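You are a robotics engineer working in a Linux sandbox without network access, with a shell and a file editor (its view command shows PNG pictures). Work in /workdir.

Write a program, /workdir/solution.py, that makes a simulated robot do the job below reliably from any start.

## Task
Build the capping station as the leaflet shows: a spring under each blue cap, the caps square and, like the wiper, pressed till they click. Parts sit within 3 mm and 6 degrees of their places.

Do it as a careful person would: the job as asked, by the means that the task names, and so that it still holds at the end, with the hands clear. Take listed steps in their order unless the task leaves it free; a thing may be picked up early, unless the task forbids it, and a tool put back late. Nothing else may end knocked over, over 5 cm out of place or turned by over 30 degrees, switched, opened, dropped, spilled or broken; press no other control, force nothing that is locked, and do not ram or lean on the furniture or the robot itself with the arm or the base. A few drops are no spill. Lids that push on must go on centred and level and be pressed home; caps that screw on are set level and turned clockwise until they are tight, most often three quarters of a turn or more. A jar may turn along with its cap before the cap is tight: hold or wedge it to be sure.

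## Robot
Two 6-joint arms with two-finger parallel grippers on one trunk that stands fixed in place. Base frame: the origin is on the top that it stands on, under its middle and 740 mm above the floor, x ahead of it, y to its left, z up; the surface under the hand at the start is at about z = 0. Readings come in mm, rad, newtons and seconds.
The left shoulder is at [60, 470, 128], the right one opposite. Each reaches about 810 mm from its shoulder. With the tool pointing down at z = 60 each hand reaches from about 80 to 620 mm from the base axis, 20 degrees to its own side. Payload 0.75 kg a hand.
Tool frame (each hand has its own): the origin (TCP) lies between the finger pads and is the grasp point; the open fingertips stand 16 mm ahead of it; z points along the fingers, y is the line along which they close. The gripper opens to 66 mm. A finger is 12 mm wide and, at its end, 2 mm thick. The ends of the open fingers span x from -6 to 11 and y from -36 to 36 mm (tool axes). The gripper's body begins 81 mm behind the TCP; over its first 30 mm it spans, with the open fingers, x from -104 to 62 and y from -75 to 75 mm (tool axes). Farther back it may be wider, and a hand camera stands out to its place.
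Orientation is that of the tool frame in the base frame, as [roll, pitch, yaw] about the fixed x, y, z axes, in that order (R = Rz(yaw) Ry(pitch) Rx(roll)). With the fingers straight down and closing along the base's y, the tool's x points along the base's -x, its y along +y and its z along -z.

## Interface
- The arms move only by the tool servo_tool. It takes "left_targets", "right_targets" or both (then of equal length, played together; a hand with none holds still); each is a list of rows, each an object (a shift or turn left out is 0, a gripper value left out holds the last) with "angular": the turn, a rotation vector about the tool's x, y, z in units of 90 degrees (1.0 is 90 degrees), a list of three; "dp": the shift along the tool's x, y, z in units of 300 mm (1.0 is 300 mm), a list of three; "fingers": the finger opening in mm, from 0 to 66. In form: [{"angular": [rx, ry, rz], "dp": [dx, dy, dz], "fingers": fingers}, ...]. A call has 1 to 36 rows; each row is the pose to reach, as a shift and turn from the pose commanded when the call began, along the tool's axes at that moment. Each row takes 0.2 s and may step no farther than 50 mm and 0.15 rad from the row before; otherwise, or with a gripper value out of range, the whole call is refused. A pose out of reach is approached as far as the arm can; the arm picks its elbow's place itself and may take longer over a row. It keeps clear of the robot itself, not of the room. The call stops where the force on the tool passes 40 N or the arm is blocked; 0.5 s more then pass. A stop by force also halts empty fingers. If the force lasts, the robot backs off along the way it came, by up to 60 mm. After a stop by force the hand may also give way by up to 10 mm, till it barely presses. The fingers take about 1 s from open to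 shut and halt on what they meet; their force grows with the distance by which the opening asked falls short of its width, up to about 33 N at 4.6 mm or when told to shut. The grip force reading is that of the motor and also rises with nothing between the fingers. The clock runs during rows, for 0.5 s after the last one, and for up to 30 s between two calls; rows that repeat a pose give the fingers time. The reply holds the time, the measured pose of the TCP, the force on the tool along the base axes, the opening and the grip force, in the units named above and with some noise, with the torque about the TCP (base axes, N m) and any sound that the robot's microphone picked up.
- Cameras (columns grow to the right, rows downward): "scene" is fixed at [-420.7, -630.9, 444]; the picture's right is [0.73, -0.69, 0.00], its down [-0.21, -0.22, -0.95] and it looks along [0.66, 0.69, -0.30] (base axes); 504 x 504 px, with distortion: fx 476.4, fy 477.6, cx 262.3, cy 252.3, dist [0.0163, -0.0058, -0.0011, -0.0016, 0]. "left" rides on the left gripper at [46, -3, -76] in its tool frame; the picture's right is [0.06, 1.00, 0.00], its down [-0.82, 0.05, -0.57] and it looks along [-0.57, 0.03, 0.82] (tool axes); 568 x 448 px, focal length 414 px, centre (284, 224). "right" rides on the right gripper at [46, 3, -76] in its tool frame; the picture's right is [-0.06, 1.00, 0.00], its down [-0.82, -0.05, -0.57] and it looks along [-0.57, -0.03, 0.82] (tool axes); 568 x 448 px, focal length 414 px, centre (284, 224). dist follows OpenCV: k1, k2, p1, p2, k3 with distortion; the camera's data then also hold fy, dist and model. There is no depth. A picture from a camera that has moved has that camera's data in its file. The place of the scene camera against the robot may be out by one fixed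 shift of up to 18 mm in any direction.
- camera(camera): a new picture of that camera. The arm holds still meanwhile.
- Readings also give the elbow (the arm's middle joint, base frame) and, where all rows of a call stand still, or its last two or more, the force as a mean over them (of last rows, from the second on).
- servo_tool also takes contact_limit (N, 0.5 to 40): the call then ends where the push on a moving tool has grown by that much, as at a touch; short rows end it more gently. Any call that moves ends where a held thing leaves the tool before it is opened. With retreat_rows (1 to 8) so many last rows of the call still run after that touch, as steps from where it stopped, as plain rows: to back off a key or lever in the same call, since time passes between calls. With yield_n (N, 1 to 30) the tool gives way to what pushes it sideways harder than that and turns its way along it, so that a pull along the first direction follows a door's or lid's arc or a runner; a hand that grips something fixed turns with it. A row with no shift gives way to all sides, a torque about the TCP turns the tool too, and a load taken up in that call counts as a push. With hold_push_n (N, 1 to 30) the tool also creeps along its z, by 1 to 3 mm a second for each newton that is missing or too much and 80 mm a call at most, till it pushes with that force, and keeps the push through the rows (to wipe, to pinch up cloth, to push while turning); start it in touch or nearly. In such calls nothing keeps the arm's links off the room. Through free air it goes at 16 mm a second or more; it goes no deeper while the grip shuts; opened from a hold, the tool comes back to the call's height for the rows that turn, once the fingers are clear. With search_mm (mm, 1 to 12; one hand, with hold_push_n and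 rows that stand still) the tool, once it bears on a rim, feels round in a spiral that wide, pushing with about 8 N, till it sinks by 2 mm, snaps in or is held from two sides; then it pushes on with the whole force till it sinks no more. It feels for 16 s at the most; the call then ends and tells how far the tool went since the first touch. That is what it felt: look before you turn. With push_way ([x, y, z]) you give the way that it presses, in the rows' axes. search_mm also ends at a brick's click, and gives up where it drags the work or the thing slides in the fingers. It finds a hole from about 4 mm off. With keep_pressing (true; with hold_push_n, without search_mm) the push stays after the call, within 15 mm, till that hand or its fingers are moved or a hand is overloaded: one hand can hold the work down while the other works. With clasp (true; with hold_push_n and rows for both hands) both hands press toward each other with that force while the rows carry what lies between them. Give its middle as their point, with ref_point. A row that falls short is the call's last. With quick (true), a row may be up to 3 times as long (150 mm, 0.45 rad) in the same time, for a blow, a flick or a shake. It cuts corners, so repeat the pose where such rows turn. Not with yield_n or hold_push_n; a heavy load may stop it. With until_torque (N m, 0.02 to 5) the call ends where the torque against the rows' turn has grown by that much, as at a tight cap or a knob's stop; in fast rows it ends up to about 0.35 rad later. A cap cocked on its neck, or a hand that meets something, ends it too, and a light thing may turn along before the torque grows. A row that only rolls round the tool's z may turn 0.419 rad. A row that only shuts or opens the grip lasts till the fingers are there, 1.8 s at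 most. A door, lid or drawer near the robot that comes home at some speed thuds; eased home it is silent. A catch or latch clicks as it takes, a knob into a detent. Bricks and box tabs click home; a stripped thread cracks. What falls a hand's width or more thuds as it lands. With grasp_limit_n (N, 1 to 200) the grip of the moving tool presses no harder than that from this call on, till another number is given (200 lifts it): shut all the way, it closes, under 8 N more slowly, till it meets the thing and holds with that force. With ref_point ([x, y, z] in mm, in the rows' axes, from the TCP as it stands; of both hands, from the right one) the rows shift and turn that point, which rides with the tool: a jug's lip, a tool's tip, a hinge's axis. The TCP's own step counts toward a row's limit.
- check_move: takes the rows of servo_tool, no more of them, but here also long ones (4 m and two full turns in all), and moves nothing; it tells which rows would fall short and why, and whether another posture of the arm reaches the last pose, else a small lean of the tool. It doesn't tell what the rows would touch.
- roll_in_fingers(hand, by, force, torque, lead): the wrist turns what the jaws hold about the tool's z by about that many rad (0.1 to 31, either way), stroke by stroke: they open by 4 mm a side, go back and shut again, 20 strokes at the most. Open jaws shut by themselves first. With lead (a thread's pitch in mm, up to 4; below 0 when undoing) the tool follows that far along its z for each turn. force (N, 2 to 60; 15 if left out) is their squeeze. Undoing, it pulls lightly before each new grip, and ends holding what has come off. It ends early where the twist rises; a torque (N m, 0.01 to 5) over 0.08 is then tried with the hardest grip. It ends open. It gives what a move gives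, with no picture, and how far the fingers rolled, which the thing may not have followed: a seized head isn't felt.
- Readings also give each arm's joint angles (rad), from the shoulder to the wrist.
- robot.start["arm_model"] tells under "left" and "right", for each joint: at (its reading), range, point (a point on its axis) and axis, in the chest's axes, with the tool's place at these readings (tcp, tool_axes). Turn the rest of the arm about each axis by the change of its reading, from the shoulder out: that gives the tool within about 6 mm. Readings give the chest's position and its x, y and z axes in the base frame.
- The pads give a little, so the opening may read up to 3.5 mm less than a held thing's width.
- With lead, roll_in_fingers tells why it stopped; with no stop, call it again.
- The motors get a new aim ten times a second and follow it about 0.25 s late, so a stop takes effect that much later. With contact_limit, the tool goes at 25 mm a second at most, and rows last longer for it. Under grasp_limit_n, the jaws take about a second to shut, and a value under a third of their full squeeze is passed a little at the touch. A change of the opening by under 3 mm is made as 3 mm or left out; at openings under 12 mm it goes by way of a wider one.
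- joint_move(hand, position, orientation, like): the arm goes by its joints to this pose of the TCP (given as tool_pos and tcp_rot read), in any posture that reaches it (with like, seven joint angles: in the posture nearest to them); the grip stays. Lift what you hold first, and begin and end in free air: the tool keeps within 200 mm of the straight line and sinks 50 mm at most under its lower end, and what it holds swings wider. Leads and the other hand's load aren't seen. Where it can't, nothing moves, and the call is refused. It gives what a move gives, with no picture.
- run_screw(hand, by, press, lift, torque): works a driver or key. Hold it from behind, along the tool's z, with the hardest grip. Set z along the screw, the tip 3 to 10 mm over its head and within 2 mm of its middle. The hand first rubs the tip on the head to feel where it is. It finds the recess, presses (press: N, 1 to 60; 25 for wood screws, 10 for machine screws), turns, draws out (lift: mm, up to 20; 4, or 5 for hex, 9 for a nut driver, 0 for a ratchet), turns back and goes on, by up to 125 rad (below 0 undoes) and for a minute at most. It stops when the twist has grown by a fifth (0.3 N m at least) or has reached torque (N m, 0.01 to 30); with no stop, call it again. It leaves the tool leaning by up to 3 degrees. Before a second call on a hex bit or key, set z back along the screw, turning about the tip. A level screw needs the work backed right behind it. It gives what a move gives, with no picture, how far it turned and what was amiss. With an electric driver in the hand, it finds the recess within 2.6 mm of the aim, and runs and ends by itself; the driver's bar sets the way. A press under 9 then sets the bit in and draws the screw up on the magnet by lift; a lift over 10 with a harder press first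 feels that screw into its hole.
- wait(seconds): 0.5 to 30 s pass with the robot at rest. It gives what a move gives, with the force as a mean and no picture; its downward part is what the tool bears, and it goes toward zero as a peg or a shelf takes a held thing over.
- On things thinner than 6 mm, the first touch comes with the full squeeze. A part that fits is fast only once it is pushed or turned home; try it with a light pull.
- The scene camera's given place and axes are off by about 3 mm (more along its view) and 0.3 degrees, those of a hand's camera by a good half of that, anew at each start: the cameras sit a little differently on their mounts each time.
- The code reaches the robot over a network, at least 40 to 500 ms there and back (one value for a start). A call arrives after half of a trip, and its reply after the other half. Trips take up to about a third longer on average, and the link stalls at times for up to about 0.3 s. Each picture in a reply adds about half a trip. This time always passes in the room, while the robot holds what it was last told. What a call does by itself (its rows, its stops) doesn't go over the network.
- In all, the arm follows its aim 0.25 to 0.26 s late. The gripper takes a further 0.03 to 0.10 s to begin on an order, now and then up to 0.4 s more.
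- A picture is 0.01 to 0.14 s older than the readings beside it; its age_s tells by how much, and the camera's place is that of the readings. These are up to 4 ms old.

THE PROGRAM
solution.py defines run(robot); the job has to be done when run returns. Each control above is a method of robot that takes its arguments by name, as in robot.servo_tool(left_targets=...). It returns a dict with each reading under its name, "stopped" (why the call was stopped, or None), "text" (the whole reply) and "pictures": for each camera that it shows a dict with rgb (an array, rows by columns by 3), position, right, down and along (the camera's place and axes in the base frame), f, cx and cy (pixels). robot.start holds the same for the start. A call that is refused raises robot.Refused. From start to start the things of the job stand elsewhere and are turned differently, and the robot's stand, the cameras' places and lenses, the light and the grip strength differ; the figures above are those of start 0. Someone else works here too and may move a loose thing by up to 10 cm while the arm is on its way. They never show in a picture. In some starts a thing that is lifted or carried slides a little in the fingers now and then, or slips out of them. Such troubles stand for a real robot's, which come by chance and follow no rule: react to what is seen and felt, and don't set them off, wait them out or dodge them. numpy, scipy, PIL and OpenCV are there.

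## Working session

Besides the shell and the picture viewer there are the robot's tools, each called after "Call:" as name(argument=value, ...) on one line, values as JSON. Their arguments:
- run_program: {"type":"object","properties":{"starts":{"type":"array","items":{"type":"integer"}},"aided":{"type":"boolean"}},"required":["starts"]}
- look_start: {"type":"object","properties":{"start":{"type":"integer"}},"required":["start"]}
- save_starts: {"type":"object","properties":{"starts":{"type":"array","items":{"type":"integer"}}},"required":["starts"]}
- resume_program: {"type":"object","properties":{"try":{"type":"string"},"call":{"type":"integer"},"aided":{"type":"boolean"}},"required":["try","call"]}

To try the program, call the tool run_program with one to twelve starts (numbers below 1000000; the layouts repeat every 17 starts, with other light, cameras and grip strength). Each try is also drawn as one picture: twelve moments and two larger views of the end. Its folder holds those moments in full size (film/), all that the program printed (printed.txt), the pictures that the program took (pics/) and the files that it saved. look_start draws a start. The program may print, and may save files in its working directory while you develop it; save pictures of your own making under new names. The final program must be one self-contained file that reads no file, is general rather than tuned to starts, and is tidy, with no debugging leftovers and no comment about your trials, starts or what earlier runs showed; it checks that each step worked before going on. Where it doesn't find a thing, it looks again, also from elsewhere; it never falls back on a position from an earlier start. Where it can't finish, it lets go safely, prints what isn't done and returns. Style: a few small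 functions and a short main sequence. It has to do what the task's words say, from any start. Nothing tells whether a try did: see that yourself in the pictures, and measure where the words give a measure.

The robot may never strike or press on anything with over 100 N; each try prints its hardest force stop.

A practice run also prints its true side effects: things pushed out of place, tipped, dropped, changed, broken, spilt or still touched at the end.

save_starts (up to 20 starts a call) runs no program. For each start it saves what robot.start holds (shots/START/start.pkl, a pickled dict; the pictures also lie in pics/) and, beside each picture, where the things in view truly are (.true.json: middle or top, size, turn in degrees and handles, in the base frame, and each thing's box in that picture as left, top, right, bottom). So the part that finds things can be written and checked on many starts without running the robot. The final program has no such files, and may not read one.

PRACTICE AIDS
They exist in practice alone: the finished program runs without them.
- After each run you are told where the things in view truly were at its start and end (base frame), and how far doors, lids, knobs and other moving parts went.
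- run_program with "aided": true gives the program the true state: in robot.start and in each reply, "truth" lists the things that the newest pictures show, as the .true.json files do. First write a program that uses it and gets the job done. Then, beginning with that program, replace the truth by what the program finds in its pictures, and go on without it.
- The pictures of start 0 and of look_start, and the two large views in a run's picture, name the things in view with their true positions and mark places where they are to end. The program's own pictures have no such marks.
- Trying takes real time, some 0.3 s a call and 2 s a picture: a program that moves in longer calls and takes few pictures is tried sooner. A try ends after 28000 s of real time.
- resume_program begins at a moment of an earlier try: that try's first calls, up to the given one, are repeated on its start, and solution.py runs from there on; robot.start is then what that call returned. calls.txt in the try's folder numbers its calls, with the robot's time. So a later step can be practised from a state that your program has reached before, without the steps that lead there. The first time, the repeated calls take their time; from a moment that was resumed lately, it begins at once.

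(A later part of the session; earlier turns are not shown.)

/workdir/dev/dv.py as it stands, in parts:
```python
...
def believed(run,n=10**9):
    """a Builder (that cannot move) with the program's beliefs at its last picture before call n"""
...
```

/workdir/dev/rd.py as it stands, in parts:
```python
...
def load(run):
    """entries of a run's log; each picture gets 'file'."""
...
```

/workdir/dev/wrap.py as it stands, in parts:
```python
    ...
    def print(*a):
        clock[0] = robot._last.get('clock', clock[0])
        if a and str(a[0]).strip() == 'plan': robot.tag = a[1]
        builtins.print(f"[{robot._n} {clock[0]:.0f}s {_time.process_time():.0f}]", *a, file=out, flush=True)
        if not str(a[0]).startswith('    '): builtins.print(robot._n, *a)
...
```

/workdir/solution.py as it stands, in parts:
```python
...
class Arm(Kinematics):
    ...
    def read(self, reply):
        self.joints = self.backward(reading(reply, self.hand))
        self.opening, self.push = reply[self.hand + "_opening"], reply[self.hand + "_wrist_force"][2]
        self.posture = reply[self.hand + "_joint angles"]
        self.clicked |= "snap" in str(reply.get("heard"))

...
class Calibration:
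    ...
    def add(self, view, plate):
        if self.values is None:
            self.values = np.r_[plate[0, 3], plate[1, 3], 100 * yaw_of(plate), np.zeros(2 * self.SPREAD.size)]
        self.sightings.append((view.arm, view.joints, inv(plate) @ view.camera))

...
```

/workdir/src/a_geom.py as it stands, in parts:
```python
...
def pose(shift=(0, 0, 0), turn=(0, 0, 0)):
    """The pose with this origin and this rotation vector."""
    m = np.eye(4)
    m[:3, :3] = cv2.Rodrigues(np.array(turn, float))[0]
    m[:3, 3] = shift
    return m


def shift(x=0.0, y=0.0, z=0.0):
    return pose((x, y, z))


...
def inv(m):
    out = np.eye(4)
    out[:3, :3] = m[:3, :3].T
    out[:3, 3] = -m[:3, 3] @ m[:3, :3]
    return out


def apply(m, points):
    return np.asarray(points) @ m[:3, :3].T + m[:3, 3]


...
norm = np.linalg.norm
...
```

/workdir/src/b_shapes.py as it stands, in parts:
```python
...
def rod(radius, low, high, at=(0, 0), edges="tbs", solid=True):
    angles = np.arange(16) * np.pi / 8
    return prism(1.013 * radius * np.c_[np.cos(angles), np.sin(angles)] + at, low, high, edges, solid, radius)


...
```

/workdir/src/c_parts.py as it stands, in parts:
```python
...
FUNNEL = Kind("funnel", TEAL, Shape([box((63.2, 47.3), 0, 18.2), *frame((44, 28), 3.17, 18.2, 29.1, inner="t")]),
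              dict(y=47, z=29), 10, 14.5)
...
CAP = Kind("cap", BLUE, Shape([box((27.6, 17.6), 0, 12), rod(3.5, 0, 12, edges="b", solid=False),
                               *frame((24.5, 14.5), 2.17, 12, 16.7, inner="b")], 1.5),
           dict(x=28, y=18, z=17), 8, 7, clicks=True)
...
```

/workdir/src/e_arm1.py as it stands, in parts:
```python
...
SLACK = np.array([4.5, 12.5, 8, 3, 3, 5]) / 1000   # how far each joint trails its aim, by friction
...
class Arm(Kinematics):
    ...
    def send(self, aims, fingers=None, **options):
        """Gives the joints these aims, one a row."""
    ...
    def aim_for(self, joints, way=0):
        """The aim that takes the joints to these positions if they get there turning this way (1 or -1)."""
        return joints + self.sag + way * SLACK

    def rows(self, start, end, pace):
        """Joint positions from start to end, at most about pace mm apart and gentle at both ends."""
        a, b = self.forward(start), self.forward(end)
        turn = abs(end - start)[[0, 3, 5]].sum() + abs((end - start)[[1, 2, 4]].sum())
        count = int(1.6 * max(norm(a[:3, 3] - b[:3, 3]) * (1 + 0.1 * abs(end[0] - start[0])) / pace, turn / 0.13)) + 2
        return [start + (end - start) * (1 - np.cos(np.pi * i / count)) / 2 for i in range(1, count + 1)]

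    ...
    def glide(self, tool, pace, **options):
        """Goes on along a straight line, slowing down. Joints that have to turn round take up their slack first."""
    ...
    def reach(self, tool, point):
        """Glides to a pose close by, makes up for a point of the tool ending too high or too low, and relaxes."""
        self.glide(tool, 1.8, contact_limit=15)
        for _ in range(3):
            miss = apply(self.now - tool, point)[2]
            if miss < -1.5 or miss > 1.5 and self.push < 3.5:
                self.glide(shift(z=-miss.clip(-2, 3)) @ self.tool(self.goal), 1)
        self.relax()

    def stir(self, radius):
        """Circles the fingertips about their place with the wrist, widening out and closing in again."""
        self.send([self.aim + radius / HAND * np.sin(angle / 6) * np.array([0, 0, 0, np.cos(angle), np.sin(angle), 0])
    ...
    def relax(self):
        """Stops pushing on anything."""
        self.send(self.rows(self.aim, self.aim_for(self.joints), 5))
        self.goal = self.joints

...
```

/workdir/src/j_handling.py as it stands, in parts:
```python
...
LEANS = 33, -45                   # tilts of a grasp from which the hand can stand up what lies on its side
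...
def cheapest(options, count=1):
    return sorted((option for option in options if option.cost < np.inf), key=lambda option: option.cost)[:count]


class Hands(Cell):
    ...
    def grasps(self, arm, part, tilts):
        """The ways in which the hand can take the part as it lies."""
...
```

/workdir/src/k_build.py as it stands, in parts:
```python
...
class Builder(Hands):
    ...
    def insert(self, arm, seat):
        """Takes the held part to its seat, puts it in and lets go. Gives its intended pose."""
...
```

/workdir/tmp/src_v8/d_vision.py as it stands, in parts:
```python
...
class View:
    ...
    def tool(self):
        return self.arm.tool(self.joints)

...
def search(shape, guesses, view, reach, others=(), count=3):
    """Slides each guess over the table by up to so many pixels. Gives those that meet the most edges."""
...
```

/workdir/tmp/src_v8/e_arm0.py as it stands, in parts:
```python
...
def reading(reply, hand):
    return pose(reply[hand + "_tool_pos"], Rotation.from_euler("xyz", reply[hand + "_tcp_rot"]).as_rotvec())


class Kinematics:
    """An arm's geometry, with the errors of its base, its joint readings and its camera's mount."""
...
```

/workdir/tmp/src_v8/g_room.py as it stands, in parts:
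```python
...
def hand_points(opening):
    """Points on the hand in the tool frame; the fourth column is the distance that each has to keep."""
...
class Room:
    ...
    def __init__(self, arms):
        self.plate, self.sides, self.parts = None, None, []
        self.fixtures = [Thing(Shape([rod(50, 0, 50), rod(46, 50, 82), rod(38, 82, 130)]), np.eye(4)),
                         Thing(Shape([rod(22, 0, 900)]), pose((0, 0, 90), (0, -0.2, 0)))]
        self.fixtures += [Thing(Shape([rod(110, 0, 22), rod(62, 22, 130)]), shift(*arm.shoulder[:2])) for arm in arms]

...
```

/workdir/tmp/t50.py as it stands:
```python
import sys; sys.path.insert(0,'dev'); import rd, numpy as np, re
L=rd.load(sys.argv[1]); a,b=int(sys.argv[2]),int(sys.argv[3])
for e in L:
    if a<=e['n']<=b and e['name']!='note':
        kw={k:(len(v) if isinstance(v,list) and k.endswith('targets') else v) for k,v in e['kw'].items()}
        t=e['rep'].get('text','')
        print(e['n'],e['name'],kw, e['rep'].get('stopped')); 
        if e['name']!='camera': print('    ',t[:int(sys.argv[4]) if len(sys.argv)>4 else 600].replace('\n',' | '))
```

```bash
cd /workdir; export OMP_NUM_THREADS=1; python - <<'E'
import sys; sys.path.insert(0,'dev'); from sub import sub
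sub('e_arm1.py','''        self.glide(tool, 1.8, contact_limit=15)
        for _ in range(3):
            miss = apply(self.now - tool, point)[2]
            if miss < -1.5 or miss > 1.5 and self.push < 3.5:
                self.glide(shift(z=-miss.clip(-2, 3)) @ self.tool(self.goal), 1)
        self.relax()
''','''        self.glide(tool, 1.8, contact_limit=15)
        for tolerance in (2, 2.5, 3, np.inf):
            blocked = self.push > 3.5
            self.relax()
            miss = apply(self.now - tool, point)[2]
            if abs(miss) < tolerance or blocked and miss > 0:
                break
            self.glide(shift(z=-0.7 * miss) @ self.now, 1)
''')
sub('e_arm1.py','''        """Stops pushing on anything."""
        self.send(self.rows(self.aim, self.aim_for(self.joints), 5))
''','''        """Stops pushing on anything. A little of the joints' slack stays taken up, or they might slip back."""
        way = np.clip((self.aim - self.aim_for(self.joints)) / SLACK, -1, 1)
        self.send(self.rows(self.aim, self.aim_for(self.joints, 0.3 * way), 5))
''')
E
cat > tmp/t71.py <<'E'
# poses near the post: those refused, and the closest accepted
import sys,re,glob; sys.path.insert(0,'dev'); from dv import *
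for d in sorted(glob.glob('runs/02[1-9]_*')+glob.glob('runs/03*')):
    run=d[5:]; LL=rd.load(run); K={h:Kinematics(LL[0]['rep'],h) for h in('left','right')}; out=[]
    for e in LL:
        if e['name']!='servo_tool': continue
        h='left' if 'left_targets' in e['kw'] else 'right'; T=reading(e['rep'],h); P=apply(T,hand_points(round(e['rep'][h+'_opening']))[:,:3])
        r=np.hypot(P[:,0],P[:,1]); bad="robot's body" in e['rep']['text']
        if r.min()<90 and (bad or r[P[:,2]<130].min(initial=99)<64):
            out.append(f"{run} {e['n']} {'BAD' if bad else 'ok '} {T[:3,3].round()} "+' '.join(f"z{a}:{r[(P[:,2]>=a)&(P[:,2]<a+25)].min(initial=999):.0f}" for a in range(0,200,25))+(re.search(r'short by [\d.]+',e['rep']['text'])[0] if bad else ''))
    for o in out: print(o)
E
python tmp/t71.py | tail -40
```

```text
021_start104 423 ok  [100. -64.  22.] z0:96 z25:87 z50:75 z75:63 z100:62 z125:73 z150:73 z175:72
021_start104 424 ok  [100. -63.  22.] z0:100 z25:91 z50:78 z75:63 z100:62 z125:73 z150:72 z175:72
021_start105 135 ok  [103. -72.  44.] z0:999 z25:99 z50:89 z75:76 z100:61 z125:60 z150:140 z175:75
021_start105 137 ok  [103. -72.  28.] z0:103 z25:89 z50:76 z75:61 z100:80 z125:60 z150:76 z175:75
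021_start105 138 ok  [103. -72.  27.] z0:103 z25:90 z50:76 z75:61 z100:80 z125:60 z150:76 z175:75
021_start105 139 ok  [103. -72.  27.] z0:110 z25:96 z50:83 z75:61 z100:80 z125:60 z150:76 z175:75
021_start105 184 ok  [38. 94. 74.] z0:999 z25:999 z50:76 z75:67 z100:58 z125:50 z150:51 z175:60
021_start105 186 ok  [35. 92. 54.] z0:999 z25:73 z50:66 z75:53 z100:50 z125:50 z150:56 z175:56
021_start105 188 ok  [34. 92. 23.] z0:72 z25:63 z50:54 z75:50 z100:50 z125:56 z150:57 z175:57
021_start105 189 ok  [35. 94. 23.] z0:73 z25:64 z50:54 z75:51 z100:51 z125:57 z150:57 z175:57
021_start105 190 ok  [35. 92. 23.] z0:75 z25:65 z50:54 z75:50 z100:50 z125:56 z150:57 z175:57
021_start105 191 ok  [35. 94. 69.] z0:999 z25:999 z50:74 z75:67 z100:56 z125:51 z150:51 z175:127
021_start108 194 ok  [ 81. -74.  72.] z0:999 z25:999 z50:82 z75:73 z100:60 z125:48 z150:48 z175:63
021_start108 196 ok  [ 81. -73.  31.] z0:87 z25:77 z50:59 z75:61 z100:46 z125:47 z150:62 z175:62
021_start108 197 ok  [ 81. -72.  31.] z0:86 z25:76 z50:58 z75:61 z100:45 z125:46 z150:62 z175:62
021_start108 198 ok  [ 81. -73.  31.] z0:82 z25:73 z50:55 z75:58 z100:46 z125:47 z150:63 z175:63
021_start108 199 ok  [ 81. -71.  69.] z0:999 z25:999 z50:75 z75:66 z100:54 z125:46 z150:47 z175:123
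021_start108 212 ok  [ 84. -75.  70.] z0:999 z25:999 z50:77 z75:68 z100:55 z125:49 z150:50 z175:126
021_start108 214 ok  [ 81. -74.  49.] z0:999 z25:78 z50:66 z75:53 z100:48 z125:69 z150:49 z175:64
021_start108 215 ok  [ 80. -75.  51.] z0:999 z25:78 z50:66 z75:54 z100:49 z125:69 z150:49 z175:64
021_start108 217 ok  [ 81. -75.  34.] z0:80 z25:71 z50:53 z75:57 z100:48 z125:49 z150:64 z175:64
021_start108 218 ok  [ 81. -74.  33.] z0:79 z25:70 z50:53 z75:56 z100:48 z125:49 z150:64 z175:64
021_start108 219 ok  [ 81. -75.  34.] z0:87 z25:78 z50:60 z75:63 z100:48 z125:49 z150:64 z175:64
021_start108 220 ok  [ 80. -74.  77.] z0:999 z25:999 z50:85 z75:72 z100:59 z125:48 z150:69 z175:49
021_start108 237 ok  [101.  70.  51.] z0:999 z25:106 z50:99 z75:89 z100:58 z125:57 z150:84 z175:83
021_start108 239 ok  [100.  70.  20.] z0:104 z25:98 z50:89 z75:57 z100:56 z125:149 z150:83 z175:82
021_start108 240 ok  [100.  71.  20.] z0:104 z25:99 z50:89 z75:57 z100:56 z125:150 z150:83 z175:82
021_start108 241 ok  [100.  70.  20.] z0:104 z25:99 z50:89 z75:57 z100:56 z125:150 z150:83 z175:82
021_start108 394 ok  [134.  18.  18.] z0:121 z25:112 z50:102 z75:59 z100:60 z125:132 z150:102 z175:103
021_start108 395 ok  [134.  18.  18.] z0:121 z25:112 z50:102 z75:59 z100:60 z125:132 z150:102 z175:103
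021_start108 396 ok  [135.  19.  18.] z0:117 z25:108 z50:97 z75:59 z100:60 z125:132 z150:102 z175:103
021_start108 434 ok  [120. -29.  40.] z0:105 z25:97 z50:88 z75:76 z100:53 z125:54 z150:105 z175:82
021_start108 436 ok  [121. -29.  23.] z0:101 z25:89 z50:76 z75:54 z100:92 z125:55 z150:82 z175:83
021_start108 437 ok  [121. -30.  23.] z0:101 z25:89 z50:76 z75:54 z100:92 z125:55 z150:82 z175:83
021_start108 438 ok  [121. -30.  23.] z0:109 z25:96 z50:84 z75:54 z100:92 z125:55 z150:82 z175:83
021_start112 310 ok  [ 96. -47.  62.] z0:999 z25:91 z50:80 z75:64 z100:68 z125:55 z150:55 z175:62
021_start112 312 ok  [ 95. -46.  41.] z0:90 z25:83 z50:75 z75:63 z100:54 z125:54 z150:83 z175:62
021_start112 314 ok  [ 95. -48.  23.] z0:87 z25:76 z50:64 z75:53 z100:53 z125:62 z150:62 z175:62
021_start112 315 ok  [ 95. -47.  24.] z0:87 z25:76 z50:64 z75:53 z100:54 z125:63 z150:62 z175:62
021_start112 316 ok  [ 95. -47.  24.] z0:91 z25:80 z50:67 z75:53 z100:53 z125:62 z150:62 z175:62Traceback (most recent call last):
  File "/workdir/tmp/t71.py", line 4, in <module>
    run=d[5:]; LL=rd.load(run); K={h:Kinematics(LL[0]['rep'],h) for h in('left','right')}; out=[]
                  ~~~~~~~^^^^^
  File "/workdir/dev/rd.py", line 7, in load
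    with open(d+'/log.pkl','rb') as f:
         ~~~~^^^^^^^^^^^^^^^^^^^
FileNotFoundError: [Errno 2] No such file or directory: '/workdir/runs/022_start0/log.pkl'
```

```bash
cd /workdir; export OMP_NUM_THREADS=1; sed -i "s/02\[1-9\]_\*/02[14-9]_*/" tmp/t71.py; python tmp/t71.py > tmp/o.txt; grep -B3 -A3 BAD tmp/o.txt | cut -c1-150; python tmp/t50.py 027_start4 598 598 3000 | tr '|' '\n' | grep -i -E "right_(tool|tcp|open)|reach"; grep -E "027_start4|026_start4|024_start123" tmp/o.txt | cut -c1-150
```

```text
024_start120 211 ok  [101.  20.  85.] z0:999 z25:999 z50:84 z75:76 z100:60 z125:64 z150:50 z175:49
024_start123 440 ok  [ 62. -63.  44.] z0:100 z25:67 z50:64 z75:60 z100:72 z125:66 z150:59 z175:46
024_start123 441 ok  [ 60. -63.  45.] z0:99 z25:66 z50:63 z75:58 z100:70 z125:65 z150:58 z175:46
024_start123 443 BAD [ 53. -61.  32.] z0:59 z25:58 z50:55 z75:50 z100:57 z125:73 z150:44 z175:45short by 3.0
024_start123 445 ok  [ 52. -63.  31.] z0:60 z25:58 z50:56 z75:51 z100:57 z125:72 z150:45 z175:46
024_start123 446 ok  [ 53. -64.  70.] z0:999 z25:96 z50:60 z75:56 z100:51 z125:63 z150:56 z175:54
024_start123 453 ok  [ 55. -62.  19.] z0:58 z25:59 z50:56 z75:68 z100:67 z125:76 z150:107 z175:123
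--
026_start4 449 ok  [ 64. -61.  64.] z0:999 z25:70 z50:63 z75:60 z100:52 z125:58 z150:61 z175:68
026_start4 451 ok  [ 57. -60.  45.] z0:999 z25:59 z50:53 z75:45 z100:52 z125:55 z150:58 z175:72
026_start4 452 ok  [ 58. -63.  43.] z0:97 z25:59 z50:54 z75:46 z100:52 z125:57 z150:60 z175:73
026_start4 454 BAD [ 56. -61.  39.] z0:63 z25:56 z50:52 z75:44 z100:50 z125:59 z150:58 z175:71short by 4.0
026_start4 456 ok  [ 55. -62.  39.] z0:63 z25:57 z50:52 z75:43 z100:50 z125:58 z150:101 z175:71
026_start4 457 ok  [ 56. -63.  78.] z0:999 z25:999 z50:59 z75:55 z100:44 z125:52 z150:49 z175:57
026_start4 459 ok  [ 62. -62.  63.] z0:999 z25:65 z50:62 z75:58 z100:50 z125:57 z150:61 z175:108
026_start4 461 ok  [ 58. -62.  45.] z0:999 z25:60 z50:55 z75:46 z100:53 z125:57 z150:60 z175:73
026_start4 463 BAD [ 56. -62.  36.] z0:60 z25:57 z50:53 z75:44 z100:50 z125:58 z150:71 z175:109short by 4.0
026_start4 465 ok  [ 56. -64.  35.] z0:62 z25:58 z50:54 z75:45 z100:50 z125:58 z150:71 z175:109
026_start4 466 ok  [ 56. -66.  74.] z0:999 z25:999 z50:61 z75:55 z100:46 z125:53 z150:50 z175:58
026_start4 471 ok  [ 61. -63.  43.] z0:100 z25:67 z50:64 z75:59 z100:71 z125:66 z150:59 z175:46
026_start4 473 BAD [ 52. -62.  26.] z0:59 z25:58 z50:50 z75:62 z100:57 z125:53 z150:45 z175:46short by 4.0
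026_start4 475 ok  [ 52. -63.  25.] z0:60 z25:58 z50:51 z75:62 z100:57 z125:53 z150:45 z175:46
026_start4 476 ok  [ 53. -62.  64.] z0:999 z25:63 z50:60 z75:56 z100:51 z125:57 z150:77 z175:54
026_start4 483 ok  [ 55. -63.  17.] z0:58 z25:59 z50:56 z75:68 z100:68 z125:76 z150:123 z175:151
--
027_start4 505 ok  [130.  27.  25.] z0:121 z25:109 z50:101 z75:58 z100:119 z125:58 z150:98 z175:98
027_start4 595 ok  [ 63. -62.  45.] z0:100 z25:68 z50:65 z75:61 z100:73 z125:68 z150:60 z175:45
027_start4 596 ok  [ 61. -63.  45.] z0:100 z25:67 z50:64 z75:59 z100:71 z125:66 z150:59 z175:45
027_start4 598 BAD [ 52. -62.  28.] z0:59 z25:58 z50:51 z75:62 z100:57 z125:53 z150:44 z175:46short by 3.0
027_start4 600 ok  [ 52. -64.  28.] z0:60 z25:59 z50:51 z75:63 z100:57 z125:54 z150:45 z175:47
027_start4 601 ok  [ 52. -64.  64.] z0:999 z25:64 z50:60 z75:56 z100:51 z125:56 z150:77 z175:54
027_start4 609 ok  [ 55. -62.  19.] z0:57 z25:58 z50:55 z75:68 z100:67 z125:76 z150:107 z175:123
 right_tool_pos: [52.3, -62.0, 28.2] 
 right_tcp_rot: [-3.083, 0.504, 0.009] 
 right_opening: 36.1 
 right hand out of reach, approached as far as the arm can: row 11 (row 11: the arm would meet the robot's body; short by 3.0 mm and 0.0 rad) 
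024_start123 440 ok  [ 62. -63.  44.] z0:100 z25:67 z50:64 z75:60 z100:72 z125:66 z150:59 z175:46
024_start123 441 ok  [ 60. -63.  45.] z0:99 z25:66 z50:63 z75:58 z100:70 z125:65 z150:58 z175:46
024_start123 443 BAD [ 53. -61.  32.] z0:59 z25:58 z50:55 z75:50 z100:57 z125:73 z150:44 z175:45short by 3.0
024_start123 445 ok  [ 52. -63.  31.] z0:60 z25:58 z50:56 z75:51 z100:57 z125:72 z150:45 z175:46
024_start123 446 ok  [ 53. -64.  70.] z0:999 z25:96 z50:60 z75:56 z100:51 z125:63 z150:56 z175:54
024_start123 453 ok  [ 55. -62.  19.] z0:58 z25:59 z50:56 z75:68 z100:67 z125:76 z150:107 z175:123
024_start123 454 ok  [ 55. -62.  19.] z0:58 z25:59 z50:56 z75:68 z100:67 z125:76 z150:107 z175:123
024_start123 455 ok  [ 56. -62.  19.] z0:65 z25:64 z50:60 z75:71 z100:67 z125:76 z150:107 z175:123
024_start123 456 ok  [ 55. -63.  66.] z0:999 z25:85 z50:65 z75:64 z100:60 z125:72 z150:68 z175:76
024_start123 472 ok  [116. -16.  46.] z0:999 z25:89 z50:81 z75:69 z100:64 z125:71 z150:63 z175:73
024_start123 475 ok  [117. -17.  23.] z0:93 z25:82 z50:70 z75:64 z100:72 z125:63 z150:74 z175:75
024_start123 476 ok  [118. -17.  23.] z0:94 z25:82 z50:70 z75:64 z100:72 z125:64 z150:74 z175:75
024_start123 477 ok  [117. -17.  23.] z0:98 z25:86 z50:74 z75:64 z100:72 z125:63 z150:74 z175:74
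026_start4 121 ok  [ 38. -79.  84.] z0:999 z25:999 z50:60 z75:61 z100:64 z125:63 z150:57 z175:65
026_start4 449 ok  [ 64. -61.  64.] z0:999 z25:70 z50:63 z75:60 z100:52 z125:58 z150:61 z175:68
026_start4 451 ok  [ 57. -60.  45.] z0:999 z25:59 z50:53 z75:45 z100:52 z125:55 z150:58 z175:72
026_start4 452 ok  [ 58. -63.  43.] z0:97 z25:59 z50:54 z75:46 z100:52 z125:57 z150:60 z175:73
026_start4 454 BAD [ 56. -61.  39.] z0:63 z25:56 z50:52 z75:44 z100:50 z125:59 z150:58 z175:71short by 4.0
026_start4 456 ok  [ 55. -62.  39.] z0:63 z25:57 z50:52 z75:43 z100:50 z125:58 z150:101 z175:71
026_start4 457 ok  [ 56. -63.  78.] z0:999 z25:999 z50:59 z75:55 z100:44 z125:52 z150:49 z175:57
026_start4 459 ok  [ 62. -62.  63.] z0:999 z25:65 z50:62 z75:58 z100:50 z125:57 z150:61 z175:108
026_start4 461 ok  [ 58. -62.  45.] z0:999 z25:60 z50:55 z75:46 z100:53 z125:57 z150:60 z175:73
026_start4 463 BAD [ 56. -62.  36.] z0:60 z25:57 z50:53 z75:44 z100:50 z125:58 z150:71 z175:109short by 4.0
026_start4 465 ok  [ 56. -64.  35.] z0:62 z25:58 z50:54 z75:45 z100:50 z125:58 z150:71 z175:109
026_start4 466 ok  [ 56. -66.  74.] z0:999 z25:999 z50:61 z75:55 z100:46 z125:53 z150:50 z175:58
026_start4 471 ok  [ 61. -63.  43.] z0:100 z25:67 z50:64 z75:59 z100:71 z125:66 z150:59 z175:46
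026_start4 473 BAD [ 52. -62.  26.] z0:59 z25:58 z50:50 z75:62 z100:57 z125:53 z150:45 z175:46short by 4.0
026_start4 475 ok  [ 52. -63.  25.] z0:60 z25:58 z50:51 z75:62 z100:57 z125:53 z150:45 z175:46
026_start4 476 ok  [ 53. -62.  64.] z0:999 z25:63 z50:60 z75:56 z100:51 z125:57 z150:77 z175:54
026_start4 483 ok  [ 55. -63.  17.] z0:58 z25:59 z50:56 z75:68 z100:68 z125:76 z150:123 z175:151
026_start4 484 ok  [ 56. -63.  16.] z0:59 z25:59 z50:56 z75:69 z100:68 z125:77 z150:123 z175:139
026_start4 485 ok  [ 56. -63.  16.] z0:66 z25:65 z50:60 z75:73 z100:68 z125:77 z150:123 z175:139
026_start4 486 ok  [ 56. -63.  63.] z0:999 z25:71 z50:65 z75:65 z100:60 z125:73 z150:68 z175:77
026_start4 505 ok  [119.  14.  42.] z0:123 z25:98 z50:92 z75:82 z100:60 z125:60 z150:118 z175:79
026_start4 506 ok  [120.  14.  43.] z0:125 z25:99 z50:94 z75:83 z100:61 z125:62 z150:116 z175:81
026_start4 508 ok  [120.  15.  23.] z0:102 z25:93 z50:83 z75:61 z100:61 z125:81 z150:81 z175:81
026_start4 509 ok  [120.  14.  23.] z0:102 z25:93 z50:83 z75:61 z100:62 z125:81 z150:81 z175:81
026_start4 510 ok  [120.  14.  23.] z0:104 z25:94 z50:84 z75:61 z100:62 z125:81 z150:81 z175:81
027_start4 120 ok  [ 65. -82.  84.] z0:999 z25:999 z50:68 z75:67 z100:64 z125:57 z150:66 z175:79
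027_start4 121 ok  [ 34. -79.  83.] z0:999 z25:999 z50:60 z75:61 z100:66 z125:64 z150:55 z175:63
027_start4 453 ok  [123. -11.  20.] z0:105 z25:97 z50:87 z75:56 z100:88 z125:62 z150:96 z175:100
027_start4 454 ok  [123. -12.  20.] z0:105 z25:97 z50:87 z75:56 z100:87 z125:62 z150:96 z175:100
027_start4 455 ok  [123. -11.  19.] z0:102 z25:94 z50:83 z75:57 z100:88 z125:63 z150:96 z175:101
027_start4 498 ok  [129.  28.  41.] z0:115 z25:108 z50:91 z75:89 z100:57 z125:58 z150:99 z175:98
027_start4 499 ok  [131.  28.  42.] z0:117 z25:110 z50:101 z75:91 z100:59 z125:59 z150:101 z175:99
027_start4 500 ok  [130.  28.  42.] z0:116 z25:109 z50:100 z75:89 z100:57 z125:58 z150:99 z175:98
027_start4 502 ok  [130.  28.  23.] z0:109 z25:100 z50:92 z75:58 z100:119 z125:58 z150:98 z175:98
027_start4 503 ok  [130.  27.  25.] z0:111 z25:100 z50:92 z75:58 z100:119 z125:58 z150:98 z175:98
027_start4 504 ok  [130.  27.  25.] z0:111 z25:100 z50:92 z75:58 z100:119 z125:58 z150:98 z175:98
027_start4 505 ok  [130.  27.  25.] z0:121 z25:109 z50:101 z75:58 z100:119 z125:58 z150:98 z175:98
027_start4 595 ok  [ 63. -62.  45.] z0:100 z25:68 z50:65 z75:61 z100:73 z125:68 z150:60 z175:45
027_start4 596 ok  [ 61. -63.  45.] z0:100 z25:67 z50:64 z75:59 z100:71 z125:66 z150:59 z175:45
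027_start4 598 BAD [ 52. -62.  28.] z0:59 z25:58 z50:51 z75:62 z100:57 z125:53 z150:44 z175:46short by 3.0
027_start4 600 ok  [ 52. -64.  28.] z0:60 z25:59 z50:51 z75:63 z100:57 z125:54 z150:45 z175:47
027_start4 601 ok  [ 52. -64.  64.] z0:999 z25:64 z50:60 z75:56 z100:51 z125:56 z150:77 z175:54
027_start4 609 ok  [ 55. -62.  19.] z0:57 z25:58 z50:55 z75:68 z100:67 z125:76 z150:107 z175:123
027_start4 610 ok  [ 54. -63.  19.] z0:57 z25:58 z50:55 z75:68 z100:67 z125:76 z150:107 z175:122
027_start4 611 ok  [ 54. -63.  19.] z0:65 z25:64 z50:59 z75:71 z100:67 z125:76 z150:106 z175:122
027_start4 612 ok  [ 54. -63.  67.] z0:999 z25:999 z50:65 z75:63 z100:59 z125:71 z150:67 z175:76
027_start4 669 ok  [133.  16.  25.] z0:114 z25:103 z50:95 z75:59 z100:120 z125:59 z150:99 z175:99
027_start4 670 ok  [133.  15.  25.] z0:114 z25:103 z50:95 z75:59 z100:120 z125:59 z150:99 z175:99
027_start4 671 ok  [133.  15.  25.] z0:110 z25:99 z50:91 z75:59 z100:120 z125:59 z150:99 z175:99
027_start4 724 ok  [121. -53.  24.] z0:113 z25:99 z50:87 z75:76 z100:49 z125:48 z150:48 z175:85
027_start4 725 ok  [122. -52.  24.] z0:113 z25:99 z50:87 z75:76 z100:49 z125:49 z150:48 z175:85
027_start4 726 ok  [122. -52.  24.] z0:117 z25:103 z50:90 z75:76 z100:49 z125:49 z150:48 z175:85
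```

```bash
cd /workdir; export OMP_NUM_THREADS=1 OPENBLAS_NUM_THREADS=1; python - <<'E'
import sys; sys.path.insert(0,'dev'); from sub import sub
sub('g_room.py','rod(50, 0, 50), rod(46, 50, 82), rod(38, 82, 130)','rod(50, 0, 75), rod(38, 75, 130)')
E
python tmp/t37.py 011_start20 019_start38 019_start40 016_start2 019_start50 019_start47; cat > tmp/t72.py <<'E'
import sys; sys.path.insert(0,'dev'); from dv import *
for run,n,k in (('027_start4',594,CAP),('026_start4',448,CAP),('024_start123',437,CAP),('027_start3',226,FUNNEL),('025_start207',200,FUNNEL)):
    c=believed(run,n); p=min([p for p in c.room.parts if p.kind is k],key=lambda p:norm(p.middle))
    print(run,p.middle)
    for arm,tilt in itertools.product(c.arms,(0,-15,15,-30,*LEANS)):
        for g in cheapest(c.grasps(arm,p,[tilt]),4):
            P=apply(p.pose@inv(g.grip),hand_points(g.opening)[:,:3]); r=np.hypot(P[:,0],P[:,1])
            print('  ',arm.hand,tilt,g.width,g.opening,round(g.cost,1),' '.join(f"z{a}:{r[(P[:,2]>=a)&(P[:,2]<a+25)].min(initial=999):.0f}" for a in range(0,200,25)))
E
python tmp/t72.py
```

```text
011_start20
019_start38
  cap False right [ 47. -72.   0.] w18 o36 c4.9 tilt33 1s
      -> [120. -30.   0.] [ 0. -0.  1.]
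019_start40
  spring False right [ 221. -139.    6.] w12 o30 c1.2 tilt0 6s
      -> [135. -30.   0.] [0. 0. 1.]
  spring False right [212.   6.   6.] w12 o30 c32.5 tilt0 6s
      -> [150.  -7.   6.] [-1.  0.  0.]
  spring False right [150.  -7.   6.] w12 o30 c8.0 tilt33 5s
      -> [120.  15.   0.] [-0.  0.  1.]
  cap False right [ 144. -326.    0.] w18 o36 c3.4 tilt15 1s
      -> [150. -15.   0.] [-0.  0.  1.]
016_start2
  spring False left [309.  33.  10.] w12 o30 c1.1 tilt0 6s
      -> [150.   0.   0.] [ 0. -0.  1.]
019_start50
  spring False right [277. -46.   6.] w12 o30 c2.4 tilt0 7s
      -> [135.   0.   0.] [0. 0. 1.]
019_start47
  pad True left [191. 375.   0.] w56 o62 c5.2 tilt15 0s
027_start4 [ 45.23 -72.8    8.35]
   left -30 18 24 6.8 z0:69 z25:62 z50:55 z75:65 z100:53 z125:56 z150:49 z175:49
   left 33 18 36 3.8 z0:65 z25:63 z50:59 z75:72 z100:73 z125:81 z150:125 z175:141
   left -45 18 36 5.0 z0:65 z25:66 z50:64 z75:76 z100:100 z125:79 z150:60 z175:70
   right -30 18 24 6.7 z0:69 z25:62 z50:55 z75:65 z100:53 z125:56 z150:49 z175:49
   right 33 18 36 3.6 z0:65 z25:63 z50:59 z75:72 z100:73 z125:81 z150:125 z175:141
   right -45 18 36 4.6 z0:65 z25:66 z50:64 z75:76 z100:100 z125:79 z150:60 z175:70
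026_start4 [ 44.41 -73.79   8.35]
   left -30 18 24 6.9 z0:69 z25:62 z50:55 z75:65 z100:52 z125:56 z150:50 z175:50
   left 33 18 36 3.8 z0:65 z25:63 z50:58 z75:71 z100:73 z125:81 z150:125 z175:140
   left -45 18 36 5.1 z0:66 z25:66 z50:64 z75:76 z100:99 z125:79 z150:60 z175:70
   right -30 18 24 6.8 z0:69 z25:62 z50:55 z75:65 z100:52 z125:56 z150:50 z175:50
   right 33 18 36 3.6 z0:65 z25:63 z50:58 z75:71 z100:73 z125:81 z150:125 z175:140
   right -45 18 36 4.6 z0:66 z25:66 z50:64 z75:76 z100:99 z125:79 z150:60 z175:70
024_start123 [ 45.19 -73.06   8.35]
   left -30 18 24 6.6 z0:69 z25:62 z50:55 z75:65 z100:53 z125:56 z150:49 z175:49
   left 33 18 36 3.8 z0:65 z25:64 z50:59 z75:72 z100:73 z125:81 z150:125 z175:141
   left -45 18 36 5.0 z0:66 z25:66 z50:64 z75:76 z100:100 z125:79 z150:60 z175:70
   right -30 18 24 6.5 z0:69 z25:62 z50:55 z75:65 z100:53 z125:56 z150:49 z175:49
   right 33 18 36 3.6 z0:65 z25:64 z50:59 z75:72 z100:73 z125:81 z150:125 z175:141
   right -45 18 36 4.6 z0:66 z25:66 z50:64 z75:76 z100:100 z125:79 z150:60 z175:70Traceback (most recent call last):
  File "/workdir/tmp/t72.py", line 3, in <module>
    c=believed(run,n); p=min([p for p in c.room.parts if p.kind is k],key=lambda p:norm(p.middle))
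                         ~~~^^^^^^^^^^^^^^^^^^^^^^^^^^^^^^^^^^^^^^^^^^^^^^^^^^^^^^^^^^^^^^^^^^^^^^
ValueError: min() iterable argument is empty
```

```bash
cd /workdir; cat > dev/final.sh <<'E'
#!/bin/bash
# the final program: src without the debug prints
cd /workdir; cat src/*.py | grep -v '^ *print("    ' > solution.py; python -m py_compile solution.py && wc -l solution.py
E
chmod +x dev/final.sh; cat src/*.py | grep -v '^ *print("    ' | awk 'length>120 {print NR": "length": "$0}'; python -c "import pyflakes" ; cat src/*.py | grep -v '^ *print("    ' > tmp/final.py; python - <<'E'
import ast,re,collections
s=open('/workdir/tmp/final.py').read(); t=ast.parse(s)
names=set()
for n in ast.walk(t):
    if isinstance(n,(ast.FunctionDef,ast.ClassDef)): names.add(n.name)
    if isinstance(n,ast.Name) and isinstance(n.ctx,ast.Store): names.add(n.id)
    if isinstance(n,ast.Attribute) and isinstance(n.ctx,ast.Store): names.add(n.attr)
    if isinstance(n,ast.arg): names.add(n.arg)
print([n for n in names if len(re.findall(r'\b'+n+r'\b',s))<2])
for f in ast.walk(t):
    if isinstance(f,ast.FunctionDef):
        st={n.id for n in ast.walk(f) if isinstance(n,ast.Name) and isinstance(n.ctx,ast.Store)}|{a.arg for a in f.args.args}
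        ld={n.id for n in ast.walk(f) if isinstance(n,ast.Name) and isinstance(n.ctx,ast.Load)}
        if st-ld-{'_','self'}: print(f.name,st-ld-{'_','self'})
print(sorted(((f.end_lineno-f.lineno+1,f.name) for f in ast.walk(t) if isinstance(f,ast.FunctionDef)),reverse=True)[:14])
E
```

```text
80: 123:     return dict(outline=np.array(outline, float), low=low, high=high, edges=edges, solid=solid, radius=radius, colour=None)
169: 121:                 cross = (margin - points[near] @ planes[:, :3].T - planes[:, 3]) / np.where(abs(rate) < 1e-9, 1e-9, rate)
256: 122: SLED = Kind("sled", WHITE, Shape([box((40, 124), 0.4, 11.6), *[rod(3.35, 0, 11.6, (0, y), "t", False) for y in (53, -53)],
676: 123:         self.send([*np.linspace(self.aim, aim, 5)[1:], aim, aim, aim, *np.linspace(aim, self.aim_for(self.joints), 4)[1:]])
717: 127:             found = fit(PLATE, place @ pose((dx, dy, 0), (0, 0, turn)), [view], (12, 12, 15, 0.07, 0.07, 0.07), (24, 12, 6, 3))
745: 121:         return np.concatenate([values[3:]] + [twist(camera @ inv(arm.tool(joints) @ arm.mount) @ self.plate) / self.NOISE
866: 121:     votes = [(np.convolve(np.histogram(apply(about_z(-yaw), points)[:, 0], 1000, (0, 1000))[0], np.ones(5), "same"), yaw)
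902: 122:             rows, columns = np.nonzero((glints > 0.027) & (glints == cv2.dilate(glints, np.ones((int(20 * scale),) * 2))))
1060: 121:         return self.looks(arm, [(apply(self.room.plate.pose, (0, y * arm.side, 10)), *rest) for y, *rest in PLATE_LOOKS])
1263: 130:         shape, spread = part.squeezed(view.opening), np.r_[0.8 + 0.4 * abs(part.grip[2, :3]), 0.02 + 0.03 * abs(part.grip[1, :3])]
1273: 122:         """Takes the held part over the cheapest of the places that suit its grip. Gives the view there, and the place."""
1294: 123:         spare = np.min([thing.distance(spots) for thing in self.room.things(but=part)], axis=0) - norm(part.shape.size) / 2
1427: 121:         """Lowers the held part onto its seat, stirring where it catches. Gives how far the tool stays above its pose."""
1480: 124:             found, match = fit(part.shape, part.pose, [view], (0.9, 0.9, 2, 0.04, 0.04, 0.1), (10, 6, 3), [self.room.plate])
[]
regard {'match'}
[(24, 'route'), (24, 'advance'), (22, 'send'), (22, 'pick'), (22, 'grasps'), (22, 'fit'), (22, '__init__'), (21, 'identify'), (20, 'see'), (19, 'regard'), (18, 'rests'), (17, 'hints'), (17, 'find_leaflet'), (17, 'edges')]Traceback (most recent call last):
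  File "<string>", line 1, in <module>
    import pyflakes
ModuleNotFoundError: No module named 'pyflakes'
```

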